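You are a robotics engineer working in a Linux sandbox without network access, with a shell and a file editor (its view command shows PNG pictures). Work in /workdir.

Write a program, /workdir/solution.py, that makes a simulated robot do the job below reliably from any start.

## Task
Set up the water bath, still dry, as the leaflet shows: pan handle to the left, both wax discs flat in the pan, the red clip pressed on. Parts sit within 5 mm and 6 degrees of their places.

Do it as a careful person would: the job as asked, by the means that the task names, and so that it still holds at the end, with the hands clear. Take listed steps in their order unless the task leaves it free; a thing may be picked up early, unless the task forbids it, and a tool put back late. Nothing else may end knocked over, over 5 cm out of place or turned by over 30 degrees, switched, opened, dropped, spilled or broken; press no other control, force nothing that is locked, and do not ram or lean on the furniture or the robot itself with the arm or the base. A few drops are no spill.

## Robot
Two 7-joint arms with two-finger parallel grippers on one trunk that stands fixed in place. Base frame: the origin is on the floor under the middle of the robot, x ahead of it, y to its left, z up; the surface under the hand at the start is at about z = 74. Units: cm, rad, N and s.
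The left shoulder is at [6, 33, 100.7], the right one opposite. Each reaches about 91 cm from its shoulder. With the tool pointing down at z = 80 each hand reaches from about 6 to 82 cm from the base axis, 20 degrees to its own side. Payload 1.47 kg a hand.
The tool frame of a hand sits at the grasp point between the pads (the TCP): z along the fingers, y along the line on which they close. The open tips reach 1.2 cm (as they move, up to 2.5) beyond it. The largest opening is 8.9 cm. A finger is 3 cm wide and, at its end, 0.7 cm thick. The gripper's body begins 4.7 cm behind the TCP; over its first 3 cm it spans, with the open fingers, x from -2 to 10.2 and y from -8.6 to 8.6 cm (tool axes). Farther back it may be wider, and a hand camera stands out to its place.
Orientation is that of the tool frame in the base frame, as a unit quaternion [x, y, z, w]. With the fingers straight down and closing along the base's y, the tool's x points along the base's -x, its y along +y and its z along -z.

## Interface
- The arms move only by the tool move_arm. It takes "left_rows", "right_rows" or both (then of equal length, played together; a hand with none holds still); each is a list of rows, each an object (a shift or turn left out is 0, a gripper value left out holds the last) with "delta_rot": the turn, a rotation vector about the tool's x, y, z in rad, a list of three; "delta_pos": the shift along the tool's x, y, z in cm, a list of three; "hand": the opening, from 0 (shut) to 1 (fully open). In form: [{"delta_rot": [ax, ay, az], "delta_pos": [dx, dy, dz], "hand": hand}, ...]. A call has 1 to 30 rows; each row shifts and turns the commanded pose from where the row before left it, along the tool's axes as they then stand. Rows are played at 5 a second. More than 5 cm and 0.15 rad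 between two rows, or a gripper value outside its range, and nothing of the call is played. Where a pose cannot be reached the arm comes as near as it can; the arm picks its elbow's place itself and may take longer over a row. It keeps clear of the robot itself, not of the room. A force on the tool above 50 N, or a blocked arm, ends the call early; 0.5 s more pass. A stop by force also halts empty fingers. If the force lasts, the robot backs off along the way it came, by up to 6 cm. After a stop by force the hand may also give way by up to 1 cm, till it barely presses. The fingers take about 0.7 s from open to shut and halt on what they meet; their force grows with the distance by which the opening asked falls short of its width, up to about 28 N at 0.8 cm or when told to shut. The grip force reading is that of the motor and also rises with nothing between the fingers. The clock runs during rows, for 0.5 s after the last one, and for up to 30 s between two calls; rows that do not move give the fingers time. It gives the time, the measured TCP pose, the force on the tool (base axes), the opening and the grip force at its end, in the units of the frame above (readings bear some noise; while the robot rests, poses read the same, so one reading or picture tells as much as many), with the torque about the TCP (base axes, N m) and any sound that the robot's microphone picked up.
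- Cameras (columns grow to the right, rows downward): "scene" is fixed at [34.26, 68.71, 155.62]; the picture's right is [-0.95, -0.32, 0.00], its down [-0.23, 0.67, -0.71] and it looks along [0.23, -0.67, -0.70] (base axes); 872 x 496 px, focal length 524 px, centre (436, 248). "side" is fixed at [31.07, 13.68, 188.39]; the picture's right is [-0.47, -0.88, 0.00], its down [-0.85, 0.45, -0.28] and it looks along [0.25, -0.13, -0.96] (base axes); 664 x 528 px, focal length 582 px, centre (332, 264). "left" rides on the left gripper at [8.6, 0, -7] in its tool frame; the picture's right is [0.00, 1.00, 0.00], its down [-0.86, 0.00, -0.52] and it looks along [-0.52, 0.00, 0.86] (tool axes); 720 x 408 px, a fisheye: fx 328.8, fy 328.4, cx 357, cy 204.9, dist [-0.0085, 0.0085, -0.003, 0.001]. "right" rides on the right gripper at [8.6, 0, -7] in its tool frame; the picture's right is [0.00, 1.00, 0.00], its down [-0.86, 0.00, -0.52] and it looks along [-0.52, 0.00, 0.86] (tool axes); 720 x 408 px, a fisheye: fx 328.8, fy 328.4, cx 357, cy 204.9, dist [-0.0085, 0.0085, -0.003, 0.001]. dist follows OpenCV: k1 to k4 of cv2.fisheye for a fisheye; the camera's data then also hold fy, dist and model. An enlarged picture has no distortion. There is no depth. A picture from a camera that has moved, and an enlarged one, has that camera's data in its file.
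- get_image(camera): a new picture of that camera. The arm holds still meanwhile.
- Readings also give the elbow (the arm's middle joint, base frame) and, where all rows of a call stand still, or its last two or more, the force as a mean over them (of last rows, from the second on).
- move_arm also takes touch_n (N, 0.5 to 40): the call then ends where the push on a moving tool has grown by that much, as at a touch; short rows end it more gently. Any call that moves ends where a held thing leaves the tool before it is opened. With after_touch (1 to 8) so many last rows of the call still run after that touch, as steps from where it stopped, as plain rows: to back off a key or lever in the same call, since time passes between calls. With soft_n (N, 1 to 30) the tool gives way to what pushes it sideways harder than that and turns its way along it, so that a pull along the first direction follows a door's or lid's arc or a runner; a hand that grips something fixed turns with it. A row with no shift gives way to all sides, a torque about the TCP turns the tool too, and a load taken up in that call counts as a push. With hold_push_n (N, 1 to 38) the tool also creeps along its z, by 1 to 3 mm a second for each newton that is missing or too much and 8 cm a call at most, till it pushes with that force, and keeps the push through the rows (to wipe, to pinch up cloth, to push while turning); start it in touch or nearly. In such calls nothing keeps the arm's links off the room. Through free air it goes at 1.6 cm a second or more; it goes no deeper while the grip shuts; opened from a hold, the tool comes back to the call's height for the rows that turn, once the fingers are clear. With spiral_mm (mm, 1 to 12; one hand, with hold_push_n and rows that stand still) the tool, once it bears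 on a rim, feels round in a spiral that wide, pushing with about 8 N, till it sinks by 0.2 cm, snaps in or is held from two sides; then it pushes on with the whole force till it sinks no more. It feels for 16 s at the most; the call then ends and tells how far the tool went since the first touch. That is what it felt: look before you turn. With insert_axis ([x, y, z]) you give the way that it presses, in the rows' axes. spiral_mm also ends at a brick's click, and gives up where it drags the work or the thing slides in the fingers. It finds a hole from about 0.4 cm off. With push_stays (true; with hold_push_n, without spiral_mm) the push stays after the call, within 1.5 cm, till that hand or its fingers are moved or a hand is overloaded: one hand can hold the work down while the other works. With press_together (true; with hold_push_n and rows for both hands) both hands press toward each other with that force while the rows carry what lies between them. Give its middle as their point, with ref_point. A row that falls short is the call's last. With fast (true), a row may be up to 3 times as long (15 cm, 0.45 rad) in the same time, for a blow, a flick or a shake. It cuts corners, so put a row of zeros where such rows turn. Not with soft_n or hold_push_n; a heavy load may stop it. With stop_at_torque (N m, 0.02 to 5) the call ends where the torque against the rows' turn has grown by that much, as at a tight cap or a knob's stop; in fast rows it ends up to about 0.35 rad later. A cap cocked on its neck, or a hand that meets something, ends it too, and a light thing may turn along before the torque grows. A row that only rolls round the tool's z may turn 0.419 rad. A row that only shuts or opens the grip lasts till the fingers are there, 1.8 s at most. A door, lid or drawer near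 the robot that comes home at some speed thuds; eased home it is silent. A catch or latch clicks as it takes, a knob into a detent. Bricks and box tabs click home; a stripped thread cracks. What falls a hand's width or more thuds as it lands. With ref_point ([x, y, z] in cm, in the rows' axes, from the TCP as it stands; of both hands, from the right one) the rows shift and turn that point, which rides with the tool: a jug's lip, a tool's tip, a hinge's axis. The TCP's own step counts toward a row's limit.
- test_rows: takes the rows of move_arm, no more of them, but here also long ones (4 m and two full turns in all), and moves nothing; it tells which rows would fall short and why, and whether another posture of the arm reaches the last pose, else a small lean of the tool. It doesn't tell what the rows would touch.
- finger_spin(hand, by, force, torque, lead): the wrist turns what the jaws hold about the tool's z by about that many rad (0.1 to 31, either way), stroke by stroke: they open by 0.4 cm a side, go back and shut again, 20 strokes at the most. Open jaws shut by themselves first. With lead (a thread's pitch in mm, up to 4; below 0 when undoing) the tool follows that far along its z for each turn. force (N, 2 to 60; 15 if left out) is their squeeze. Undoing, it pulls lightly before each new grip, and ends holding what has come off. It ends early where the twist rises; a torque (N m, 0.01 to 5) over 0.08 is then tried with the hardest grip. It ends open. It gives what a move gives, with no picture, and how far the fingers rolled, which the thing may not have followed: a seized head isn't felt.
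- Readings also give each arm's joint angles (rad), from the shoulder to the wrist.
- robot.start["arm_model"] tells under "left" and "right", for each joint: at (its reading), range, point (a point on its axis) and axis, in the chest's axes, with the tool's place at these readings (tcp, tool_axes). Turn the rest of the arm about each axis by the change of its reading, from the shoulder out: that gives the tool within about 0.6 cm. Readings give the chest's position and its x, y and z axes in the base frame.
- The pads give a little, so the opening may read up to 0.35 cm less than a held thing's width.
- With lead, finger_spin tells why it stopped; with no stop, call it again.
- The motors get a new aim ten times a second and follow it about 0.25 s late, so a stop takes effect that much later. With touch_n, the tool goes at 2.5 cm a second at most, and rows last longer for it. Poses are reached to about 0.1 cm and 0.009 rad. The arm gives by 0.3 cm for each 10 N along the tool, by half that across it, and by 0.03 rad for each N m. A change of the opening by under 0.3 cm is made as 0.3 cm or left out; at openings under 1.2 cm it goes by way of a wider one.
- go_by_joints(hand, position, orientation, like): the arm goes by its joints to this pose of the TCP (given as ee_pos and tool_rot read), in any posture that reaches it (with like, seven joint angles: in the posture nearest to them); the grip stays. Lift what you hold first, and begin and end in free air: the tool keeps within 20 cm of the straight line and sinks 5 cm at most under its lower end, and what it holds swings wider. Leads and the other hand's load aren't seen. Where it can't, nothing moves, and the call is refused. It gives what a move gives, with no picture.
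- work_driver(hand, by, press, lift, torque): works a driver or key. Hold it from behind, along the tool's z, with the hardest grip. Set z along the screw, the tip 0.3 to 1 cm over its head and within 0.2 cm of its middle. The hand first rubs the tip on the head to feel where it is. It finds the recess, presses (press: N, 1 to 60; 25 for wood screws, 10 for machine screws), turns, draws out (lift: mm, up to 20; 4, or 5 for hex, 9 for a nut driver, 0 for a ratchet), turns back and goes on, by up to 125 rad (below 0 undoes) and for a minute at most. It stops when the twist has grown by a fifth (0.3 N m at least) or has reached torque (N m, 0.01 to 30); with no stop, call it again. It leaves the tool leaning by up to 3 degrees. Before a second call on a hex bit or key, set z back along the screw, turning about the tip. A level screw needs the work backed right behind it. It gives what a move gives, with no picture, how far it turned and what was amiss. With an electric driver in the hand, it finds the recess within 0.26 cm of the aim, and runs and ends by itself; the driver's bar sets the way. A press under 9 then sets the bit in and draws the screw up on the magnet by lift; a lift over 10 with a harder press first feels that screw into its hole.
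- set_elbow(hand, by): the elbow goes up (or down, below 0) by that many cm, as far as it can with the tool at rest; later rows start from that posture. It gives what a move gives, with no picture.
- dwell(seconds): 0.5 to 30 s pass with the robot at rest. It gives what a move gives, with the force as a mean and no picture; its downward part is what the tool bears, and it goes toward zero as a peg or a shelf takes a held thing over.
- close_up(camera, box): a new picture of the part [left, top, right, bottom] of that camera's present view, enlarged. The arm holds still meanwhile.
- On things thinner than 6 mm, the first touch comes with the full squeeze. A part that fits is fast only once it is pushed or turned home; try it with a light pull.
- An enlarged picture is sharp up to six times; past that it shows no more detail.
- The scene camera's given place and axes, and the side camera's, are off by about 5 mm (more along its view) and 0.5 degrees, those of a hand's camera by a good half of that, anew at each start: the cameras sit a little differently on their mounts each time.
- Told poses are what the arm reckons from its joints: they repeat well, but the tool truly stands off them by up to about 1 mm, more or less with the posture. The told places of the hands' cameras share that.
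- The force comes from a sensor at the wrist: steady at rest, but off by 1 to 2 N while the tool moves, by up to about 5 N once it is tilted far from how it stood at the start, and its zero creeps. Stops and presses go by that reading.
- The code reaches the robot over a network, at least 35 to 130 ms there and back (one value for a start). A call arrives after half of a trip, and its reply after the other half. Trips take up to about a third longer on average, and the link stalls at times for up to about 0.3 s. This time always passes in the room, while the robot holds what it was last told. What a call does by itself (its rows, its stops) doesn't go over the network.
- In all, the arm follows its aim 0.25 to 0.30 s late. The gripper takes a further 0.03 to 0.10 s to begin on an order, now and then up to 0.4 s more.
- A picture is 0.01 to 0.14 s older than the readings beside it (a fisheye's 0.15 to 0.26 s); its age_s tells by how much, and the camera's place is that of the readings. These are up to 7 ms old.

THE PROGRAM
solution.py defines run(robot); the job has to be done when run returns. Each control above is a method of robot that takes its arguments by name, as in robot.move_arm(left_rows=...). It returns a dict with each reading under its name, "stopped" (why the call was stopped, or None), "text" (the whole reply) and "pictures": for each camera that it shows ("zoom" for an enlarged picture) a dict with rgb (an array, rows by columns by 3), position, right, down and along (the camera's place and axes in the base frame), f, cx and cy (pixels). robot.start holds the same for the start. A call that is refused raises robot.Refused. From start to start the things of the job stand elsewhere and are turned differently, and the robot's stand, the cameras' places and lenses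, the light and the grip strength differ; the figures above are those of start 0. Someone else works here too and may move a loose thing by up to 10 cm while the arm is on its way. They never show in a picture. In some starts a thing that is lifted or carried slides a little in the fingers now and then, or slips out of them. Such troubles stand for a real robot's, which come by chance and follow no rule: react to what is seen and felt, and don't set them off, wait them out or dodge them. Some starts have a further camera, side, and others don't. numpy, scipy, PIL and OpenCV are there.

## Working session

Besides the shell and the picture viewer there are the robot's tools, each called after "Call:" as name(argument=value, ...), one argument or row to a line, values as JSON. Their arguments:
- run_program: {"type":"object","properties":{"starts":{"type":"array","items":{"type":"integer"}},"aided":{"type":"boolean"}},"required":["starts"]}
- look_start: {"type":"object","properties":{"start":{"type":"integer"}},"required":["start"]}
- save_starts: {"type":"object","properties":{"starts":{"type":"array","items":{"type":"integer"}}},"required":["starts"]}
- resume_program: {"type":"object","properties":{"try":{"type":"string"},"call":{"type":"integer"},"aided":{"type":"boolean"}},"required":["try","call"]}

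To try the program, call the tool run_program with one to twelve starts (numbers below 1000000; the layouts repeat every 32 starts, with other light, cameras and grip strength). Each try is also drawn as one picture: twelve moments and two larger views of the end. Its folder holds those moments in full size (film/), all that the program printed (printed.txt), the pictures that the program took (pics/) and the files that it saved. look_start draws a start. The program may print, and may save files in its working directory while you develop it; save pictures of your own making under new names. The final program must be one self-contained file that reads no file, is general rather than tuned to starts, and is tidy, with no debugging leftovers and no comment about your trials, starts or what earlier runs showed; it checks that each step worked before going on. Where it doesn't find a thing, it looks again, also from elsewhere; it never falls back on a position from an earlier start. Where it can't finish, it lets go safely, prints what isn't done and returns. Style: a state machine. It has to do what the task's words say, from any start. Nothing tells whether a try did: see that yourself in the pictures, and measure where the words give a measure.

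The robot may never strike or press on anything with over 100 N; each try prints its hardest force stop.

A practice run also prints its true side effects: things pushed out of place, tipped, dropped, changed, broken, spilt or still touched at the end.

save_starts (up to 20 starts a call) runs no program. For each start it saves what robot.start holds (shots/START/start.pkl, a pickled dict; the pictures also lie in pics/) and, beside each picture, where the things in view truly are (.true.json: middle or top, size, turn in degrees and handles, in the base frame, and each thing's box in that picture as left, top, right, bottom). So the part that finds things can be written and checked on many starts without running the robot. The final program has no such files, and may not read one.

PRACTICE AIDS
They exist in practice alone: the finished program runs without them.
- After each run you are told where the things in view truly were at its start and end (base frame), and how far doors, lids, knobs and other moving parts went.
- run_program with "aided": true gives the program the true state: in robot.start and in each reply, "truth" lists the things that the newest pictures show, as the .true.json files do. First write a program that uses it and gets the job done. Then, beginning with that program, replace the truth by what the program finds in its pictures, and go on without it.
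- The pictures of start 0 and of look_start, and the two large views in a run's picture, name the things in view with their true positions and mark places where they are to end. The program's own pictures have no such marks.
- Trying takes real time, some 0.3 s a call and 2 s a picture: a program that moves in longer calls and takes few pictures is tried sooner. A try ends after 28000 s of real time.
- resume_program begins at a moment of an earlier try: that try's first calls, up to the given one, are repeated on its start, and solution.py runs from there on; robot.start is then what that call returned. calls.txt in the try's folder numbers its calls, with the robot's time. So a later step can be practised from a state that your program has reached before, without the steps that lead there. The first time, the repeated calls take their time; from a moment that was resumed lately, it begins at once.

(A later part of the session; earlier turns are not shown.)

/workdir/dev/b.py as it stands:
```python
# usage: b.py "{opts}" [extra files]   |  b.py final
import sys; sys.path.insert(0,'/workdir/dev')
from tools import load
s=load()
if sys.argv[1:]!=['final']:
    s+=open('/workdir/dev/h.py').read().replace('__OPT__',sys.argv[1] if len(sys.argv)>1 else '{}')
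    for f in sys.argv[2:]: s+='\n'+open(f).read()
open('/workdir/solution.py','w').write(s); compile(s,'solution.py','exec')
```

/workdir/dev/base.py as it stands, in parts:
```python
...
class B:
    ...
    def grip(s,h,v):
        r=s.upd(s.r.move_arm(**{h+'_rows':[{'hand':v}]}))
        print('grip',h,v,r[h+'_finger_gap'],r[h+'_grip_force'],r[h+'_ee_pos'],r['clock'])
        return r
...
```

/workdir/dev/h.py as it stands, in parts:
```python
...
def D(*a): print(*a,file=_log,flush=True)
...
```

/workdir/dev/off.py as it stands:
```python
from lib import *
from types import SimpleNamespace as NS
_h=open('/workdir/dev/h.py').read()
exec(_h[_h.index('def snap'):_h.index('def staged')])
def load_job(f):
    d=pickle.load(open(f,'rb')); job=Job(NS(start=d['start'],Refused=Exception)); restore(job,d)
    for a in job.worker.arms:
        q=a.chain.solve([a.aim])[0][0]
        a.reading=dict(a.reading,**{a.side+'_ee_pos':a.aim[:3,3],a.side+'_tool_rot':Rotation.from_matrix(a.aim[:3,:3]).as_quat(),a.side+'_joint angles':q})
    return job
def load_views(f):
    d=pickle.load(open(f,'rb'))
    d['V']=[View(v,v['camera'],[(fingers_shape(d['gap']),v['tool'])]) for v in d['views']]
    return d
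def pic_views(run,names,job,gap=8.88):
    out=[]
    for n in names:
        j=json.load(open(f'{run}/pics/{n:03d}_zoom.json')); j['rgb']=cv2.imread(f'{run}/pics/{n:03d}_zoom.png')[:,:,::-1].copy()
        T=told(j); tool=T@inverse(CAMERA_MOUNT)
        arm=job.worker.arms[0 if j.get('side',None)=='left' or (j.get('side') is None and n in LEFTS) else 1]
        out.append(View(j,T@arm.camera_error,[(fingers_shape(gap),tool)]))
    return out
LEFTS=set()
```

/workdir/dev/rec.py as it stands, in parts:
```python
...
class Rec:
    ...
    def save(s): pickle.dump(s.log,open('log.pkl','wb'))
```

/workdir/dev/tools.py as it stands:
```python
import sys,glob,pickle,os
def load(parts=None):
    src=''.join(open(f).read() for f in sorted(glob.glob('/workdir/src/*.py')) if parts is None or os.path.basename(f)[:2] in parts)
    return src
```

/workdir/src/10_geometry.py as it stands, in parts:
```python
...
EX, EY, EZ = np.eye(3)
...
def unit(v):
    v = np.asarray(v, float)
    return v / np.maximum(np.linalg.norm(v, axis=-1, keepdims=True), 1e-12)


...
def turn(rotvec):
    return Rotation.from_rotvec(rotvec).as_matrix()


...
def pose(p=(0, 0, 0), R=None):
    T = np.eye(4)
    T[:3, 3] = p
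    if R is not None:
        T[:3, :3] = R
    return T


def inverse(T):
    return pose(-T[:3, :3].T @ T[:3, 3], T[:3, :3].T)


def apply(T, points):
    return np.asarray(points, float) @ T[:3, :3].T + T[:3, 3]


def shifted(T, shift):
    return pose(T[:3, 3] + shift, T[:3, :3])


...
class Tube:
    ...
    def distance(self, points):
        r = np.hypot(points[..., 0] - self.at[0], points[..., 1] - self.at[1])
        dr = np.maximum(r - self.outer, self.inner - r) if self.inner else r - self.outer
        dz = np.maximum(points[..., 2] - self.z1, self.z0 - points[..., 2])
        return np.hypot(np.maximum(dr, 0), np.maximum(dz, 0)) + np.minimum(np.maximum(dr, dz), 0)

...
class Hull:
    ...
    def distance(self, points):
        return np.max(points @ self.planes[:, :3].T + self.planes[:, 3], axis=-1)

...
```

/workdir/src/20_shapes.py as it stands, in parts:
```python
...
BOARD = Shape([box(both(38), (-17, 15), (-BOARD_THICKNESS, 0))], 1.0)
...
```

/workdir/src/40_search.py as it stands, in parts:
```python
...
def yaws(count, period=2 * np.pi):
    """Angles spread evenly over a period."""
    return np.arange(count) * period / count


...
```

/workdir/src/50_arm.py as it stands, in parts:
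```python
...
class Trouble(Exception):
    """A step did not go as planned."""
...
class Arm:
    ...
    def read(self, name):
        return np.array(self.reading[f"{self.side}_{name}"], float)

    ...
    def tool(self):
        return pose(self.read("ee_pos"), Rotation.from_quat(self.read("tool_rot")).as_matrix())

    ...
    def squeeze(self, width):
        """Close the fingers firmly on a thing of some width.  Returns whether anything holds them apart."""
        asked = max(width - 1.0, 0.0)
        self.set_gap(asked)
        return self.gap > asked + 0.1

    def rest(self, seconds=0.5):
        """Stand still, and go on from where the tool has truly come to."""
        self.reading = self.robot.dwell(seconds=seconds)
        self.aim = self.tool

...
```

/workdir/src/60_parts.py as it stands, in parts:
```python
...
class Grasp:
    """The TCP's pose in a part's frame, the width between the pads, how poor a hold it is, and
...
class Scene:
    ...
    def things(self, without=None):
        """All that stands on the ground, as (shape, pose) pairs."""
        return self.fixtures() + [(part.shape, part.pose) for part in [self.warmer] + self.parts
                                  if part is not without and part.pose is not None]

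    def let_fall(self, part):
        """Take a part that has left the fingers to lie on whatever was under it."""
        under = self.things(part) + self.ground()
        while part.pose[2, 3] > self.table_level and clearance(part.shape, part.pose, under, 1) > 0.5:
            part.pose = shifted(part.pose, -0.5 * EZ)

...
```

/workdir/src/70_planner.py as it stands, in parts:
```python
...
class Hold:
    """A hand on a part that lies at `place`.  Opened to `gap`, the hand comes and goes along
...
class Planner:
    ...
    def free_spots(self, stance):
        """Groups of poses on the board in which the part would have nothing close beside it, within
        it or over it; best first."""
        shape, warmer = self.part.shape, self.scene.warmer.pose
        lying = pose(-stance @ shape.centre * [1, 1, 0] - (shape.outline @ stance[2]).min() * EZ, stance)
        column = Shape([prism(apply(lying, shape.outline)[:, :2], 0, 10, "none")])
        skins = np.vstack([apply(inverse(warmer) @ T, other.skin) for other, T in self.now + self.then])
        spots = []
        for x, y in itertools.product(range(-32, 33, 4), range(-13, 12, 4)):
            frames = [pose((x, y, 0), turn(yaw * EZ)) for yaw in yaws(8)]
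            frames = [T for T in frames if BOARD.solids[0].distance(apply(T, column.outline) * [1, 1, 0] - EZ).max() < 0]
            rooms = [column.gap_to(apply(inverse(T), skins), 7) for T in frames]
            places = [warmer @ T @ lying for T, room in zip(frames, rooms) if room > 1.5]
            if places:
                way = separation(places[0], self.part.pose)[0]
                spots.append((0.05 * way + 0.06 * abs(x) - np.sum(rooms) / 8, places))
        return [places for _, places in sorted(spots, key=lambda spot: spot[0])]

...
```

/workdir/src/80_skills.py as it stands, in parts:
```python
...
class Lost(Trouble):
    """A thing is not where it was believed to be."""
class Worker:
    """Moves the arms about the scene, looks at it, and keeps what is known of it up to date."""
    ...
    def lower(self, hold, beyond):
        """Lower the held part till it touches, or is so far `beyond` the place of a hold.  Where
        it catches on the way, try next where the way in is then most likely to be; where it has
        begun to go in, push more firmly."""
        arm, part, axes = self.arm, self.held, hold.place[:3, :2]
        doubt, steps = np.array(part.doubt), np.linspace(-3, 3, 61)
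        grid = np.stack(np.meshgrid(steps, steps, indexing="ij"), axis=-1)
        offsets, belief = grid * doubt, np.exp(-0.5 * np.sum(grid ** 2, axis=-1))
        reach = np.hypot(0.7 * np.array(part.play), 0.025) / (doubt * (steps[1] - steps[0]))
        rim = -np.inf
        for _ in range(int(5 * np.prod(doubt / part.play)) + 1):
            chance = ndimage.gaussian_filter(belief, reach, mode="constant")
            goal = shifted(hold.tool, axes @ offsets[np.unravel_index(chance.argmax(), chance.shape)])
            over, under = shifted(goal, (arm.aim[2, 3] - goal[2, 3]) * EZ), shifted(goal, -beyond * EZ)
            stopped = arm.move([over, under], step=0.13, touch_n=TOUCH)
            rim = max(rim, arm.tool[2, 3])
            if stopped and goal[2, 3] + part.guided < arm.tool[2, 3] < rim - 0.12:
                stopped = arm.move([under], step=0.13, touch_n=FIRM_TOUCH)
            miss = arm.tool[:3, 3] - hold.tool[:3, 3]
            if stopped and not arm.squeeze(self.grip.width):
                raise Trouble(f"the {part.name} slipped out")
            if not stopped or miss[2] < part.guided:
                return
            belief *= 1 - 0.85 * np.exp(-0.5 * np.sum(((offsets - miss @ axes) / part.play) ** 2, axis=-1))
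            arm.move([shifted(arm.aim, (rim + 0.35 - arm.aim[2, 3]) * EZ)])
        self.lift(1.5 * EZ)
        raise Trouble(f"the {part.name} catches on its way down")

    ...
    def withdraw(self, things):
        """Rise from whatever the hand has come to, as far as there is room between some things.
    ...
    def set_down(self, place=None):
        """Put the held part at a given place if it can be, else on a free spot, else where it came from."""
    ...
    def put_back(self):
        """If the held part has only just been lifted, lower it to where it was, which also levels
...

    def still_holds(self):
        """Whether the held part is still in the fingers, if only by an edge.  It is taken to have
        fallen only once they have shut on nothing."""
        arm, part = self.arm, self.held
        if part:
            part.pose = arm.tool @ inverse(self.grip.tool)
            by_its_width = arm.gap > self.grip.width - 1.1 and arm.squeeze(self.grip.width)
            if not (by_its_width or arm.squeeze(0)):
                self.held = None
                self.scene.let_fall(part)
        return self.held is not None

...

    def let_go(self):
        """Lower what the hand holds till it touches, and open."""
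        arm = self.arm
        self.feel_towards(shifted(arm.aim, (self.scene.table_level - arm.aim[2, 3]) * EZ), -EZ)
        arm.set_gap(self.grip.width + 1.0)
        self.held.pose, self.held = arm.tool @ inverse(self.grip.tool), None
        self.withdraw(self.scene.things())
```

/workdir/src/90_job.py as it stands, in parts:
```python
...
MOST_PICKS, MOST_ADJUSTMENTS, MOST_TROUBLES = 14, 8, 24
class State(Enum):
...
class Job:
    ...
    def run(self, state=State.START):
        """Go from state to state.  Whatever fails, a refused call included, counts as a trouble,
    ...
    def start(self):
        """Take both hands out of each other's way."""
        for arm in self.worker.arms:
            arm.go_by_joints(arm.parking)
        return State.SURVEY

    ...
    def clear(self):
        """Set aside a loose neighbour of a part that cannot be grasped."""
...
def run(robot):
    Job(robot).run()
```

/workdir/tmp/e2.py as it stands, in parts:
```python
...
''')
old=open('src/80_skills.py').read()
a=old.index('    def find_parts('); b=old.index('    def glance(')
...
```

```bash
cd /workdir && python3 - <<'E'
import sys; sys.path.insert(0,'dev'); from ed import sub
s=open('src/80_skills.py').read()
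a=s.index('    def still_holds(self):'); b=s.index('    def let_go(self):')
s=s[:a]+'''    def grips(self):
        """Whether the held part keeps the fingers apart.  They are never opened to find out."""
        return self.arm.gap > self.grip.width - 1.1 and self.arm.squeeze(self.grip.width)

    def free_hand(self):
        """Get the hand that was at work empty and clear.  As a part may hang by an edge, it is only
        taken to have fallen once the fingers have shut on nothing."""
        if self.arm is None:
            return
        if self.held:
            self.held.pose = self.arm.tool @ inverse(self.grip.tool)
            if self.grips():
                self.put_back()
        self.withdraw(self.scene.things(self.held))
        if self.held and (self.grips() or self.arm.squeeze(0)):
            self.set_down()
        elif self.held:
            self.scene.let_fall(self.held)
            self.held = None

'''+s[b:]
open('src/80_skills.py','w').write(s)
sub('80','if stopped and not arm.squeeze(self.grip.width):','if stopped and not self.grips():')
sub('70','''            frames = [pose((x, y, 0), turn(yaw * EZ)) for yaw in yaws(8)]
            frames = [T for T in frames if BOARD.solids[0].distance(apply(T, column.outline) * [1, 1, 0] - EZ).max() < 0]
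''','''            frames = [T for T in (pose((x, y, 0), turn(yaw * EZ)) for yaw in yaws(8))
                      if np.all(BOARD.solids[0].distance(apply(T, column.outline) * [1, 1, 0] - EZ) < 0)]
''')
E
awk 'length>120' src/*.py; cat dev/lib.py | head -20; sed -n '/def withdraw/,$p' src/80_skills.py; time timeout 550 python3 dev/sim.py 0 24
```

```text
import sys; sys.path.insert(0,'/workdir/dev')
from tools import *
from mont import mont
import time,json
exec(load())
np.set_printoptions(precision=3,suppress=True,linewidth=170)
def told(p): return pose(p['position'],Rotation.from_matrix(np.array([p['right'],p['down'],p['along']]).T).as_matrix())
def mkview(e,err=None):
    T=told(e['pic']); return View(e['pic'],T@(np.eye(4) if err is None else err[e['cam']]),[(fingers_shape(e['state'][e['cam']+'_finger_gap']),T@inverse(CAMERA_MOUNT))])
def overlay(v,items,others=(),crop=True,out=600,pad=30):
    px=[]
    for sh,T in items:
        i=visible_edges(sh,T,v,others); px.append(project_edges(sh.edges[i],T,v)[1])
    px=np.vstack(px)
    lo,hi=(px.min(0)-pad,px.max(0)+pad) if crop and len(px) else (np.zeros(2),v.size)
    k=out/max(hi-lo); M=np.array([[k,0,-k*lo[0]],[0,k,-k*lo[1]]])
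    im=cv2.warpAffine(v.rgb,M,(out,out),flags=cv2.INTER_CUBIC); im=np.clip(im*1.3,0,255).astype(np.uint8)
    for u in (px-lo)*k: cv2.circle(im,(int(u[0]*16),int(u[1]*16)),16,(0,255,0),-1,cv2.LINE_AA,4)
    return im
def vec(T): return np.r_[T[:3,3],rotvec(T[:3,:3])/DEG]
    def withdraw(self, things):
        """Rise from whatever the hand has come to, as far as there is room between some things.
        An empty hand may also draw back along its fingers."""
        arm = self.arm
        hand, arm.aim = hand_shape(arm.gap), arm.tool
        ways = [EZ] if self.held else [EZ, -arm.aim[:3, 2]]
        least, path = min(LEAST_ROOM, clearance(hand, arm.aim, things, 1) - 0.1), [arm.aim]
        while len(path) <= 10 and path[-1][2, 3] < self.scene.board_level + 24:
            steps = [shifted(path[-1], way) for way in ways]
            rooms = np.where(arm.chain.solve(steps)[1], [clearance(hand, T, things, 1) for T in steps], -np.inf)
            if rooms.max() < least:
                break
            path.append(steps[rooms.argmax()])
        arm.move(path, step=1.1)

    def set_down(self, place=None):
        """Put the held part at a given place if it can be, else on a free spot, else where it came from."""
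        planner = Planner(self.scene, [self.arm], self.held, [self.grip])
        stances = (self.held.looks.stances[0], (self.arm.tool @ inverse(self.grip.tool))[:3, :3])
        spots = (self.held.alike(T) for stance in stances for places in planner.free_spots(stance) for T in places)
        for places in itertools.chain([] if place is None else [[place]], spots, [self.held.alike(self.source.place)]):
            raised = [shifted(T, up * EZ) for T in places for up in (0, 0.3, 0.7, 1.5, 3)]
            hold = planner.sites(raised, planner.now, LIFT)[0].hold(0)
            if hold:
                with suppress(NoWay):
                    self.travel(self.arm, shifted(hold.tool, LIFT * EZ))
                    self.feel_towards(shifted(hold.tool, -3.5 * EZ), -EZ, 4.5)
                    self.release(hold)
                    return
        self.let_go()

    def put_back(self):
        """If the held part has only just been lifted, lower it to where it was, which also levels
        one that sags, and let go."""
        arm, part, source = self.arm, self.held, self.source
        aside = np.linalg.norm(np.cross((arm.tool - source.tool)[:3, 3], unit(source.standoff)))
        if part.placed:
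            self.feel_towards(shifted(arm.aim, -1.5 * EZ), -EZ, 1.5)
            arm.set_gap(self.grip.width + 0.7)
            self.held = None
        elif aside < 2 and separation(arm.tool, source.tool)[1] < 10 * DEG:
            self.feel_towards(source.tool, -source.standoff, 2.5, FIRM_TOUCH)
            if separation(arm.tool, source.tool)[0] < 2.5:
                self.release(source)
                part.pose = source.place

    def grips(self):
        """Whether the held part keeps the fingers apart.  They are never opened to find out."""
        return self.arm.gap > self.grip.width - 1.1 and self.arm.squeeze(self.grip.width)

    def free_hand(self):
        """Get the hand that was at work empty and clear.  As a part may hang by an edge, it is only
        taken to have fallen once the fingers have shut on nothing."""
        if self.arm is None:
            return
        if self.held:
            self.held.pose = self.arm.tool @ inverse(self.grip.tool)
            if self.grips():
                self.put_back()
        self.withdraw(self.scene.things(self.held))
        if self.held and (self.grips() or self.arm.squeeze(0)):
            self.set_down()
        elif self.held:
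            self.scene.let_fall(self.held)
            self.held = None

    def let_go(self):
        """Lower what the hand holds till it touches, and open."""
        arm = self.arm
        self.feel_towards(shifted(arm.aim, (self.scene.table_level - arm.aim[2, 3]) * EZ), -EZ)
        arm.set_gap(self.grip.width + 1.0)
        self.held.pose, self.held = arm.tool @ inverse(self.grip.tool), None
        self.withdraw(self.scene.things())multiprocessing.pool.RemoteTraceback: 
"""
Traceback (most recent call last):
  File "/workdir/dev/sim.py", line 45, in one
    while state not in(State.FINISH):
          ^^^^^^^^^^^^^^^^^^^^^^^^^^
TypeError: argument of type 'State' is not iterable
"""

The above exception was the direct cause of the following exception:

Traceback (most recent call last):
  File "/workdir/dev/sim.py", line 59, in <module>
    for l in P.imap_unordered(one,seeds): print(l,flush=True)
             ~~~~~~~~~~~~~~~~^^^^^^^^^^^
TypeError: argument of type 'State' is not iterable

real	0m0.816s
user	0m0.626s
sys	0m0.120s
```

```bash
cd /workdir && sed -i 's/while state not in(State.FINISH):/while state is not State.FINISH:/' dev/sim.py && sed -i "s/if state is State.PLAN and new is State.PICK and (not job.to_seat or job.move.cost>3): log.append(f\"{'' if job.to_seat else 'via '}{job.part.name\[:5\]}:{job.move.cost:.1f}\")/if state is State.PLAN and new is State.PICK and (not job.to_seat or job.move.cost>3 or job.part is sc.collar): log.append(f\"{'' if job.to_seat else 'via '}{job.part.name[:5]}:{job.move.cost:.1f}\"+(f'w{job.move.pick.grasp.width}' if job.part is sc.collar else ''))/" dev/sim.py && time timeout 570 python3 dev/sim.py 0 24
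```

```text
0 28s colla:3.0w3.49
1 46s via upper:0.0 via therm:2.1 colla:0.9w1.56
2 39s via therm:0.8 colla:0.9w1.56
3 40s via therm:0.9 colla:1.2w1.56
4 26s colla:0.9w1.56
6 29s via clip:0.0 colla:0.9w1.56
5 46s via lower:0.2 via therm:0.5 colla:1.6w1.56
8 29s via clip:0.9 colla:0.9w1.56
7 44s via lower:1.1 via therm:0.5 colla:0.9w1.56
9 38s via therm:0.5 colla:1.0w1.56
10 43s via therm:0.8 colla:0.9w1.56
11 51s via upper:0.4 via clip:0.2 via therm:0.5 colla:1.1w1.56
12 45s via upper:0.4 via therm:0.5 colla:0.9w1.56
14 32s via clip:1.5 colla:1.0w1.56 therm:3.1
13 36s colla:4.0w3.49 therm:3.1
16 38s via therm:0.6 colla:0.9w1.56
15 46s via upper:1.0 via therm:0.5 colla:0.9w1.56
17 41s via upper:0.0 colla:0.9w1.56
18 42s via upper:0.0 colla:1.0w1.56
19 29s via clip:1.7 colla:1.1w1.56
20 39s via clip:3.1 via therm:0.8 colla:0.9w1.56
22 36s via therm:2.0 colla:0.9w1.56
21 52s via lower:0.0 via clip:0.0 via therm:2.0 colla:1.6w1.56
23 41s via therm:0.6 colla:1.0w1.56
real	8m8.457s
user	15m24.050s
sys	0m4.709s
```

```bash
cd /workdir && python3 dev/b.py "{'until':('CHECK','pan')}"
```

```text
(no output)
```

Call:
run_program(
  starts=[24,180,148,197],
)

```text
start 24: the program ran to its end; ended at 416 s after 211 calls; force stops 0; side effects: none; picture: runs/062_start24/film.png
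truly, at the start (base frame, cm): enamel pot middle [72.6, 45.0, 78.3], turned -139.0 degrees; trivet middle [47.2, 35.0, 76.1], turned 54.0 degrees; steam collar middle [70.7, -29.5, 76.7], turned 82.0 degrees; melting pan middle [52.2, -18.8, 80.4], turned -118.0 degrees; wax disc middle [51.9, 22.4, 76.1], turned 73.0 degrees; wax disc middle [68.6, 21.9, 76.1], turned -78.0 degrees; dial thermometer middle [49.3, -4.5, 77.2], turned -14.0 degrees; thermometer clip middle [67.4, -6.5, 76.4], turned 96.0 degrees; wax warmer middle [62.4, 8.0, 78.2], turned -90.0 degrees; yellow work board middle [62.0, 8.0, 76.9], turned -90.0 degrees
truly, at the end (base frame, cm): enamel pot middle [63.0, 7.9, 84.1], turned 90.0 degrees; trivet middle [63.0, 6.5, 82.3], turned -90.0 degrees; steam collar middle [63.0, 7.9, 87.8], turned 90.0 degrees; melting pan middle [52.2, -18.8, 80.4], turned -118.0 degrees; wax disc middle [51.9, 22.4, 76.1], turned 73.0 degrees; wax disc middle [74.0, 28.1, 76.1], turned 27.0 degrees; dial thermometer middle [49.7, -4.6, 77.2], turned -14.0 degrees; thermometer clip middle [66.1, -15.9, 76.4], turned 90.0 degrees
Not done: the pan is not in place; the lower wax disc is not in place; the upper wax disc is not in place; the clip is not in place; the thermometer is not in place

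start 180: the program ran to its end; ended at 334 s after 178 calls; force stops 0; side effects: none; picture: runs/062_start180/film.png
truly, at the start (base frame, cm): enamel pot middle [69.4, 48.3, 78.3], turned -139.0 degrees; trivet middle [48.6, 41.6, 76.1], turned -29.0 degrees; steam collar middle [69.0, -15.5, 76.7], turned -90.0 degrees; melting pan middle [49.5, -15.6, 80.4], turned 52.0 degrees; wax disc middle [53.5, 27.5, 76.1], turned -90.0 degrees; wax disc middle [72.9, 25.6, 76.1], turned 1.0 degrees; dial thermometer middle [74.5, 8.7, 77.2], turned 52.0 degrees; thermometer clip middle [61.3, -1.0, 76.4], turned 100.0 degrees; wax warmer middle [62.4, 13.0, 78.2], turned -90.0 degrees; yellow work board middle [62.0, 13.0, 76.9], turned -90.0 degrees
truly, at the end (base frame, cm): enamel pot middle [63.1, 13.0, 84.1], turned -90.0 degrees; trivet middle [61.9, 13.7, 82.3], turned 150.0 degrees; steam collar middle [63.0, 12.9, 87.8], turned -90.0 degrees; melting pan middle [49.5, -15.6, 80.4], turned 52.0 degrees; wax disc middle [53.5, 27.5, 76.1], turned -90.0 degrees; wax disc middle [72.9, 25.6, 76.1], turned 1.0 degrees; dial thermometer middle [66.4, 33.0, 77.2], turned 179.0 degrees; thermometer clip middle [61.3, -1.0, 76.4], turned 100.0 degrees
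Not done: the pan is not in place; the lower wax disc is not in place; the upper wax disc is not in place; the clip is not in place; the thermometer is not in place

start 148: the program ran to its end; ended at 330 s after 180 calls; force stops 0; side effects: none; picture: runs/062_start148/film.png
truly, at the start (base frame, cm): enamel pot middle [69.4, 48.3, 78.3], turned -139.0 degrees; trivet middle [48.6, 41.6, 76.1], turned -29.0 degrees; steam collar middle [69.0, -15.5, 76.7], turned -90.0 degrees; melting pan middle [49.5, -15.6, 80.4], turned 52.0 degrees; wax disc middle [53.5, 27.5, 76.1], turned -90.0 degrees; wax disc middle [72.9, 25.6, 76.1], turned 1.0 degrees; dial thermometer middle [74.5, 8.7, 77.2], turned 52.0 degrees; thermometer clip middle [61.3, -1.0, 76.4], turned 100.0 degrees; wax warmer middle [62.4, 13.0, 78.2], turned -90.0 degrees; yellow work board middle [62.0, 13.0, 76.9], turned -90.0 degrees
truly, at the end (base frame, cm): enamel pot middle [63.1, 12.9, 84.1], turned 91.0 degrees; trivet middle [63.1, 11.6, 82.3], turned -90.0 degrees; steam collar middle [63.1, 13.0, 87.8], turned -89.0 degrees; melting pan middle [49.5, -15.6, 80.4], turned 52.0 degrees; wax disc middle [53.5, 27.5, 76.1], turned -90.0 degrees; wax disc middle [72.9, 25.6, 76.1], turned 1.0 degrees; dial thermometer middle [66.0, 32.9, 77.2], turned -180.0 degrees; thermometer clip middle [61.3, -1.0, 76.4], turned 100.0 degrees
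Not done: the pan is not in place; the lower wax disc is not in place; the upper wax disc is not in place; the clip is not in place; the thermometer is not in place

start 197: the program ran to its end; ended at 273 s after 154 calls; force stops 0; side effects: none; picture: runs/062_start197/film.png
truly, at the start (base frame, cm): enamel pot middle [74.2, 39.9, 78.3], turned 16.0 degrees; trivet middle [46.6, 29.1, 76.1], turned -133.0 degrees; steam collar middle [69.0, -30.9, 76.7], turned -111.0 degrees; melting pan middle [52.5, -22.1, 80.4], turned -90.0 degrees; wax disc middle [51.3, 15.3, 76.1], turned -179.0 degrees; wax disc middle [72.2, 16.8, 76.1], turned -158.0 degrees; dial thermometer middle [63.5, 16.6, 77.2], turned 155.0 degrees; thermometer clip middle [54.8, -9.2, 76.4], turned -159.0 degrees; wax warmer middle [62.4, 3.0, 78.2], turned -90.0 degrees; yellow work board middle [62.0, 3.0, 76.9], turned -90.0 degrees
truly, at the end (base frame, cm): enamel pot middle [63.1, 3.0, 84.1], turned 90.0 degrees; trivet middle [64.3, 3.7, 82.3], turned 30.0 degrees; steam collar middle [63.1, 3.1, 87.8], turned -90.0 degrees; melting pan middle [52.5, -22.1, 80.4], turned -90.0 degrees; wax disc middle [51.3, 15.3, 76.1], turned -179.0 degrees; wax disc middle [72.2, 16.8, 76.1], turned -158.0 degrees; dial thermometer middle [63.2, 16.8, 77.2], turned 155.0 degrees; thermometer clip middle [54.8, -9.2, 76.4], turned -159.0 degrees
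Not done: the pan is not in place; the lower wax disc is not in place; the upper wax disc is not in place; the clip is not in place; the thermometer is not in place
```

```bash
cd /workdir && for s in 24 180 148 197; do echo == $s; grep -A14 'PLAN collar' runs/062_start$s/dev.txt | grep -v '^#' | cut -c1-170; done; python3 - <<'E'
import glob
from PIL import Image
fs=[sorted(glob.glob(f'runs/062_start{s}/*meas_colla*'))[k] for s in (24,180) for k in (0,1,-1)]
ims=[Image.open(f).convert('RGB') for f in fs]
o=Image.new('RGB',(1260,840))
for k,i in enumerate(ims): o.paste(i,((k%3)*420,(k//3)*420))
o.save('tmp/a.png')
E
```

```text
== 24
  plan True 0.9 r w1.56 g3.2 c0.9 sl0 at[ 64.38 -28.6   79.06] cam-98 -> r w1.56 g2.3 c0.0 sl0 at[56.62  8.02 90.14] cam-90
  #177 glance collar 0.7 [0.7] 250 d [ 0.05  0.07  0.    0.   -0.    0.1 ] at [ 70.77 -29.42  75.28] tilt 0.0 hd 82.0
  #184 measure_grip collar 0.76 [0.76] 219 d [-0.01 -0.    0.1  -0.07 -0.32 -0.29] at [ 70.65 -29.46  79.82] tilt 0.2 hd 82.0
  #188 measure_grip collar 0.72 [0.72] 219 d [-0.01  0.01  0.    0.07  0.09  0.08] at [63.12  8.15 88.7 ] tilt 0.4 hd 90.2
  #190 glance pot 0.67 [0.67] 108 d [-0.04 -0.02  0.11  0.   -0.   -0.  ] at [62.98  7.99 81.15] tilt 0.0 hd -89.8
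  #193 measure_grip collar 0.72 [0.72] 219 d [-0.01 -0.    0.01  0.05 -0.02  0.05] at [63.01  8.12 89.  ] tilt 0.1 hd 90.2
  #195 glance pot 0.65 [0.65] 110 d [ 0.02  0.02 -0.    0.   -0.   -0.  ] at [63.    8.   81.15] tilt 0.0 hd -89.8
  #199 measure_grip collar 0.75 [0.75] 219 d [ 0.    0.01 -0.01  0.03  0.   -0.  ] at [63.02  8.12 87.39] tilt 0.1 hd 90.2
   #200 move_arm stop: stopped in row 12 (right hand): touch [] [ 0.1 -0.4  0.5]
  #209 inspect collar 0.83 [0.79 0.87] 536 d [-0.03  0.02 -0.02  0.24  0.08  0.04] at [63.01  7.95 86.46] tilt 0.0 hd 89.7
== 180
  plan True 1.1 r w1.56 g3.2 c0.9 sl8 at[ 62.66 -15.66  79.26] cam-90 -> r w1.56 g2.3 c0.1 sl8 at[56.76 12.8  90.36] cam-90
  #146 glance collar 0.87 [0.87] 251 d [-0.03  0.06 -0.   -0.   -0.    0.1 ] at [ 69.04 -15.43  75.31] tilt 0.0 hd 90.1
  #153 measure_grip collar 0.82 [0.82] 224 d [-0.01  0.   -0.02 -0.07 -0.28 -0.08] at [ 69.08 -16.03  79.74] tilt 0.2 hd 90.1
  #156 measure_grip collar 0.74 [0.74] 224 d [-0.01 -0.01 -0.    0.06 -0.09  0.11] at [63.24 12.99 88.84] tilt 0.2 hd 89.9
  #158 glance pot 0.68 [0.68] 118 d [-0.06  0.03  0.   -0.   -0.    0.  ] at [63.14 13.01 81.08] tilt 0.0 hd 89.6
  #162 measure_grip collar 0.77 [0.77] 224 d [ 0.02  0.   -0.02 -0.03 -0.01 -0.19] at [63.12 13.01 87.33] tilt 0.2 hd 89.7
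   #163 move_arm stop: stopped in row 12 (right hand): touch [] [0.  0.2 0.3]
  #176 inspect collar 0.8 [0.84 0.77] 542 d [ 0.09 -0.05  0.05  0.11  0.16  0.08] at [63.14 12.83 86.47] tilt 0.0 hd 89.7
  err [0.13 0.01 0.05] [0.13 0.1 ]
== 148
  plan True 1.1 r w1.56 g3.2 c0.9 sl8 at[ 62.67 -15.74  79.35] cam90 -> r w1.56 g2.3 c0.1 sl8 at[56.71 12.75 90.28] cam90
  #149 glance collar 0.79 [0.79] 247 d [ 0.01  0.01 -0.    0.    0.   -0.01] at [ 69.07 -15.57  75.4 ] tilt 0.0 hd 89.8
  #156 measure_grip collar 0.79 [0.79] 220 d [-0.08 -0.01 -0.09  0.08 -0.32 -0.01] at [ 69.05 -16.21  79.79] tilt 0.3 hd 89.8
  #159 measure_grip collar 0.74 [0.74] 219 d [-0.    0.02 -0.03  0.08 -0.07 -0.05] at [63.   12.91 88.94] tilt 0.2 hd 90.3
  #165 measure_grip collar 0.74 [0.74] 220 d [ 0.   -0.01  0.01 -0.09  0.05  0.05] at [63.14 13.03 87.25] tilt 0.1 hd 90.4
   #166 move_arm stop: stopped in row 10 (right hand): touch [] [-0.2  0.   0.4]
  #178 inspect collar 0.85 [0.88 0.82] 543 d [0.03 0.04 0.07 0.27 0.02 0.19] at [63.12 13.   86.39] tilt 0.0 hd 90.6
  err [-0.04  0.02  0.07] [0.05 0.24]
== 197
  plan True 1.1 r w1.56 g2.4 c1.0 sl8 at[ 63.13 -28.41  79.21] cam-111 -> r w1.56 g2.3 c0.0 sl8 at[56.69  3.18 90.27] cam-90
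  #126 glance collar 0.77 [0.77] 256 d [ 0.04 -0.    0.   -0.   -0.    0.06] at [ 69.09 -30.86  75.26] tilt 0.0 hd 69.1
  #133 measure_grip collar 0.79 [0.79] 221 d [-0.06 -0.    0.12 -0.25  0.06  0.24] at [ 69.3  -30.29  79.77] tilt 0.2 hd 69.1
  #136 measure_grip collar 0.76 [0.76] 219 d [ 0.01 -0.02 -0.03 -0.12 -0.05 -0.04] at [62.98  3.05 88.9 ] tilt 0.5 hd 90.0
  #142 measure_grip collar 0.78 [0.78] 220 d [-0.01 -0.    0.    0.11  0.04  0.05] at [63.16  3.13 87.19] tilt 0.1 hd 90.5
   #143 move_arm stop: stopped in row 10 (right hand): touch [] [ 0.1 -0.2  0.2]
  #152 inspect collar 0.85 [0.85 0.85] 537 d [ 0.12 -0.02  0.12 -0.03 -0.04 -0.25] at [63.16  3.09 86.44] tilt 0.0 hd 90.3
  err [-0.06  0.07  0.12] [0.09 0.08]
```

View /workdir/tmp/a.png

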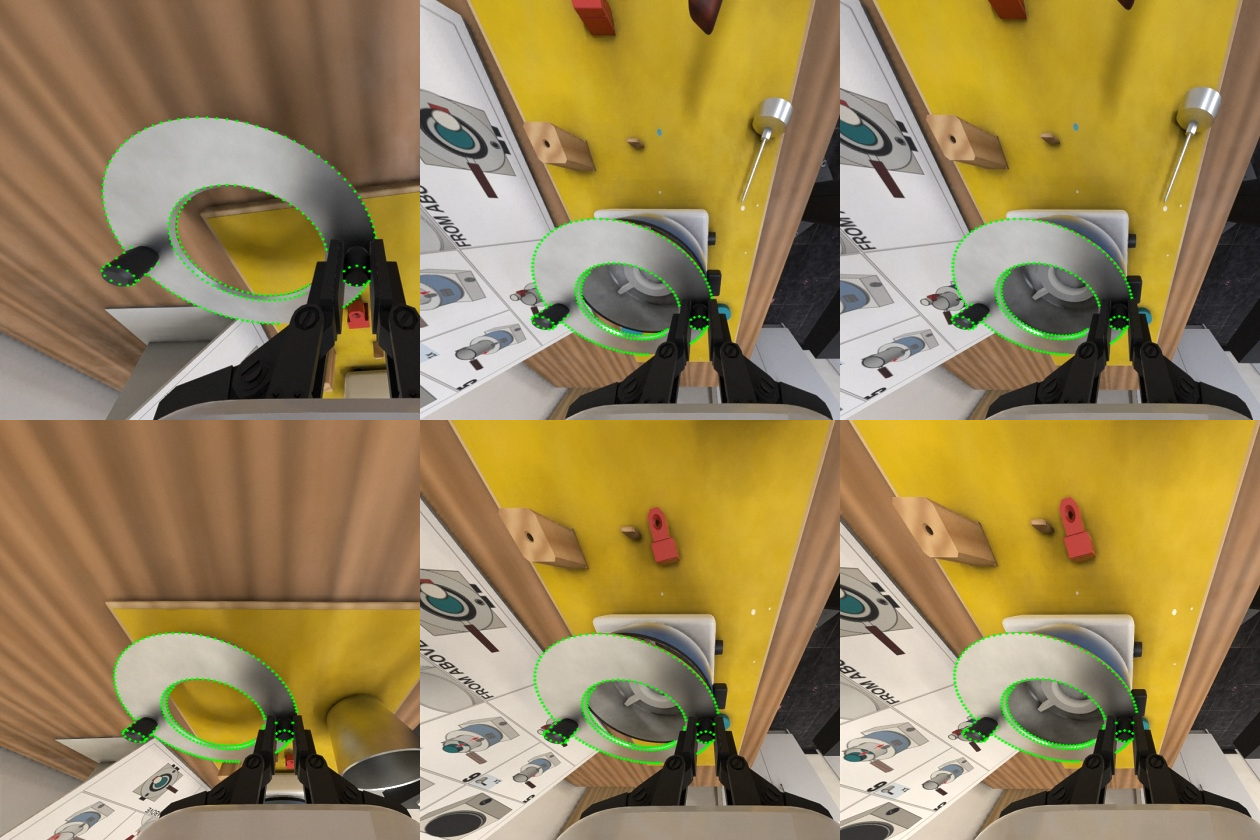

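```bash
cd /workdir && ls runs/062_start24/*.pkl | tail -8 && cat > dev/x_sag.py <<'E'
def experiment(job):
    w,sc=job.worker,job.scene; arm=w.arms[1]; r=ROBOT.dwell(seconds=.5)
    for a in w.arms: a.reading=r; a.aim=a.tool
    T=arm.tool; w.arm=arm; sc.collar.placed=False; sc.clip.pose=None
    best=min(((abs(np.linalg.norm((T[:3,3]-way*(T[2,3]-78.2)/way[2])[:2]-[62,-16])-5.85),way) for way in (-T[:3,2],unit(EZ-T[2,1]*T[:3,1]))),key=lambda x:x[0])
    standoff=best[1]*(T[2,3]-78.2)/best[1][2]; tool=shifted(T,-standoff)
    place=pose((62,-16,sc.board_level)); g=Grasp(inverse(place)@tool,3.49)
    w.held,w.grip,w.source=sc.collar,g,Hold(arm,g,place,5.1,standoff,0)
    print('gap',arm.gap,'standoff',standoff,best[0]); w.free_hand(); print('held',w.held,'gap',arm.gap,arm.tool[:3,3])
E
python3 dev/b.py "{'resume':'/workdir/$(ls runs/062_start24/*_CHECK.pkl | tail -1)'}" dev/x_sag.py
```

```text
runs/062_start24/s174_PICK.pkl
runs/062_start24/s174_PLAN.pkl
runs/062_start24/s184_CARRY.pkl
runs/062_start24/s196_PLACE.pkl
runs/062_start24/s203_CHECK.pkl
runs/062_start24/s209_CHECK.pkl
runs/062_start24/s209_CHOOSE.pkl
runs/062_start24/s209_FINISH.pkl
```

Call:
resume_program(
  try="060_start24",
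  call=251,
)

```text
start 24: the program ran to its end; ended at 558 s after 6 calls; force stops 0; side effects: none; picture: runs/063_start24/film.png
truly, at the start (base frame, cm): enamel pot middle [72.6, 45.0, 78.3], turned -139.0 degrees; trivet middle [47.2, 35.0, 76.1], turned 54.0 degrees; steam collar middle [70.7, -29.5, 76.7], turned 82.0 degrees; melting pan middle [52.2, -18.8, 80.4], turned -118.0 degrees; wax disc middle [51.9, 22.4, 76.1], turned 73.0 degrees; wax disc middle [68.6, 21.9, 76.1], turned -78.0 degrees; dial thermometer middle [49.3, -4.5, 77.2], turned -14.0 degrees; thermometer clip middle [67.4, -6.5, 76.4], turned 96.0 degrees; wax warmer middle [62.4, 8.0, 78.2], turned -90.0 degrees; yellow work board middle [62.0, 8.0, 76.9], turned -90.0 degrees
truly, at the end (base frame, cm): enamel pot middle [63.1, 7.9, 84.1], turned -90.0 degrees; trivet middle [64.3, 8.8, 82.3], turned 30.0 degrees; steam collar middle [62.3, -15.8, 76.7], turned -139.0 degrees; melting pan middle [52.9, -16.3, 78.9], turned -109.0 degrees; wax disc middle [51.9, 22.4, 76.1], turned 73.0 degrees; wax disc middle [70.0, 28.1, 76.1], turned -32.0 degrees; dial thermometer middle [48.9, -4.4, 77.2], turned -14.0 degrees; thermometer clip middle [62.0, -16.0, 76.4], turned 46.0 degrees; wax warmer middle [62.4, 8.0, 78.2], turned -90.0 degrees; yellow work board middle [62.0, 8.0, 76.9], turned -90.0 degrees; water bath leaflet middle [91.4, 4.2, 87.3], turned -96.0 degrees
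gap 2.68 standoff [-0.04  0.04 11.94] 0.02338982050238947
held None gap 0.0 [ 66.36 -19.81  92.32]
```

```bash
cd /workdir && python3 - <<'E'
import sys; sys.path.insert(0,'dev'); from ed import sub
sub('90','''        if self.part.pose is None:
            raise Lost(f"the {self.part.name} is not in sight")
''','''        if self.part.pose is None:
            self.part.searches += 1
            if self.part.searches > MOST_SEARCHES:
                return State.FINISH
            raise Lost(f"the {self.part.name} is not in sight")
''')
sub('90','MOST_PICKS, MOST_ADJUSTMENTS, MOST_TROUBLES = 14, 8, 24','MOST_SEARCHES, MOST_PICKS, MOST_ADJUSTMENTS, MOST_TROUBLES = 6, 14, 8, 24')
sub('60','''    picks: int = 0
''','''    searches: int = 0
    picks: int = 0
''')
E
grep -n -A4 'PAN_LOOKS =' src/40_search.py; cat >> dev/x_sag.py <<'E'
    job.troubles=2; sc.collar.picks=2; sc.clip.picks=1; job.run(State.SURVEY)
E
python3 dev/b.py "{'resume':'/workdir/runs/062_start24/s209_CHECK.pkl'}" dev/x_sag.py
```

```text
241:PAN_LOOKS = Looks(PAN, leaning((0, 10), 8), [(GREY, spots_round(2.5, 7.5))], round_part(PAN, 6), yaws(72),
242-                  [(MAROON, spots_along((-13.5, 0, 7.9), (-6.5, 0, 7.9), 8))],
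243-                  leaning((22, 34, 46, 58, 72), 24) + leaning((86,), 48))
244-DISC_LOOKS = Looks(DISC, leaning((0, 27), 8), [(TEAL, spots_round(1.9, 0.9))],
245-                   odd_stances=leaning((55, 88), 16))
```

Call:
resume_program(
  try="060_start24",
  call=251,
)

```text
start 24: the program ran to its end; ended at 1264 s after 375 calls; force stops 0; side effects: none; picture: runs/064_start24/film.png
truly, at the start (base frame, cm): enamel pot middle [72.6, 45.0, 78.3], turned -139.0 degrees; trivet middle [47.2, 35.0, 76.1], turned 54.0 degrees; steam collar middle [70.7, -29.5, 76.7], turned 82.0 degrees; melting pan middle [52.2, -18.8, 80.4], turned -118.0 degrees; wax disc middle [51.9, 22.4, 76.1], turned 73.0 degrees; wax disc middle [68.6, 21.9, 76.1], turned -78.0 degrees; dial thermometer middle [49.3, -4.5, 77.2], turned -14.0 degrees; thermometer clip middle [67.4, -6.5, 76.4], turned 96.0 degrees; wax warmer middle [62.4, 8.0, 78.2], turned -90.0 degrees; yellow work board middle [62.0, 8.0, 76.9], turned -90.0 degrees
truly, at the end (base frame, cm): enamel pot middle [63.1, 8.0, 84.1], turned -90.0 degrees; trivet middle [64.3, 8.8, 82.3], turned 30.0 degrees; steam collar middle [63.0, 8.0, 87.8], turned 90.0 degrees; melting pan middle [63.1, 12.8, 88.2], turned -91.0 degrees; wax disc middle [62.9, 8.0, 84.3], turned 29.0 degrees; wax disc middle [62.9, 8.0, 85.9], turned -81.0 degrees; dial thermometer middle [63.0, 5.2, 91.7], turned -149.0 degrees; thermometer clip middle [62.9, 4.3, 92.8], turned -91.0 degrees
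gap 2.68 standoff [-0.04  0.04 11.93] 0.0026050143235725187
held None gap 0.0 [ 66.29 -19.74  92.42]
The water bath is set up.
```

```bash
cd /workdir && cat > dev/x_fault.py <<'E'
def setup(job):
    """pretend that the grip measurement fails: right after the lift, or over the seat"""
    w,sc=job.worker,job.scene; rng=np.random.default_rng(int(abs(ROBOT.start['right_ee_pos'][0]*1000+START['pictures']['left']['f']*1e4)))
    order=rng.permutation(8); faults={sc.parts[k]:1 for k in order[:3]}; faults.update({sc.parts[k]:2 for k in order[3:5]})
    D('  * FAULTS',[(p.name[:5],n) for p,n in faults.items()]); plain=Worker.measure_grip
    def mg(s):
        p=s.held
        if p in faults and (job.to_seat or faults[p]==1):
            faults[p]-=1
            if not faults[p]: del faults[p]; s.arm.rest(); raise Trouble(f'FAULT {p.name}')
        return plain(s)
    Worker.measure_grip=mg
    pb=Worker.put_back
    def put_back(s):
        pb(s); D('  * putback','held' if s.held else 'ok')
    Worker.put_back=put_back
    lg=Worker.let_go
    def let_go(s): D('  * LETGO'); lg(s)
    Worker.let_go=let_go
E
python3 dev/b.py "{}" dev/x_fault.py
```

```text
(no output)
```

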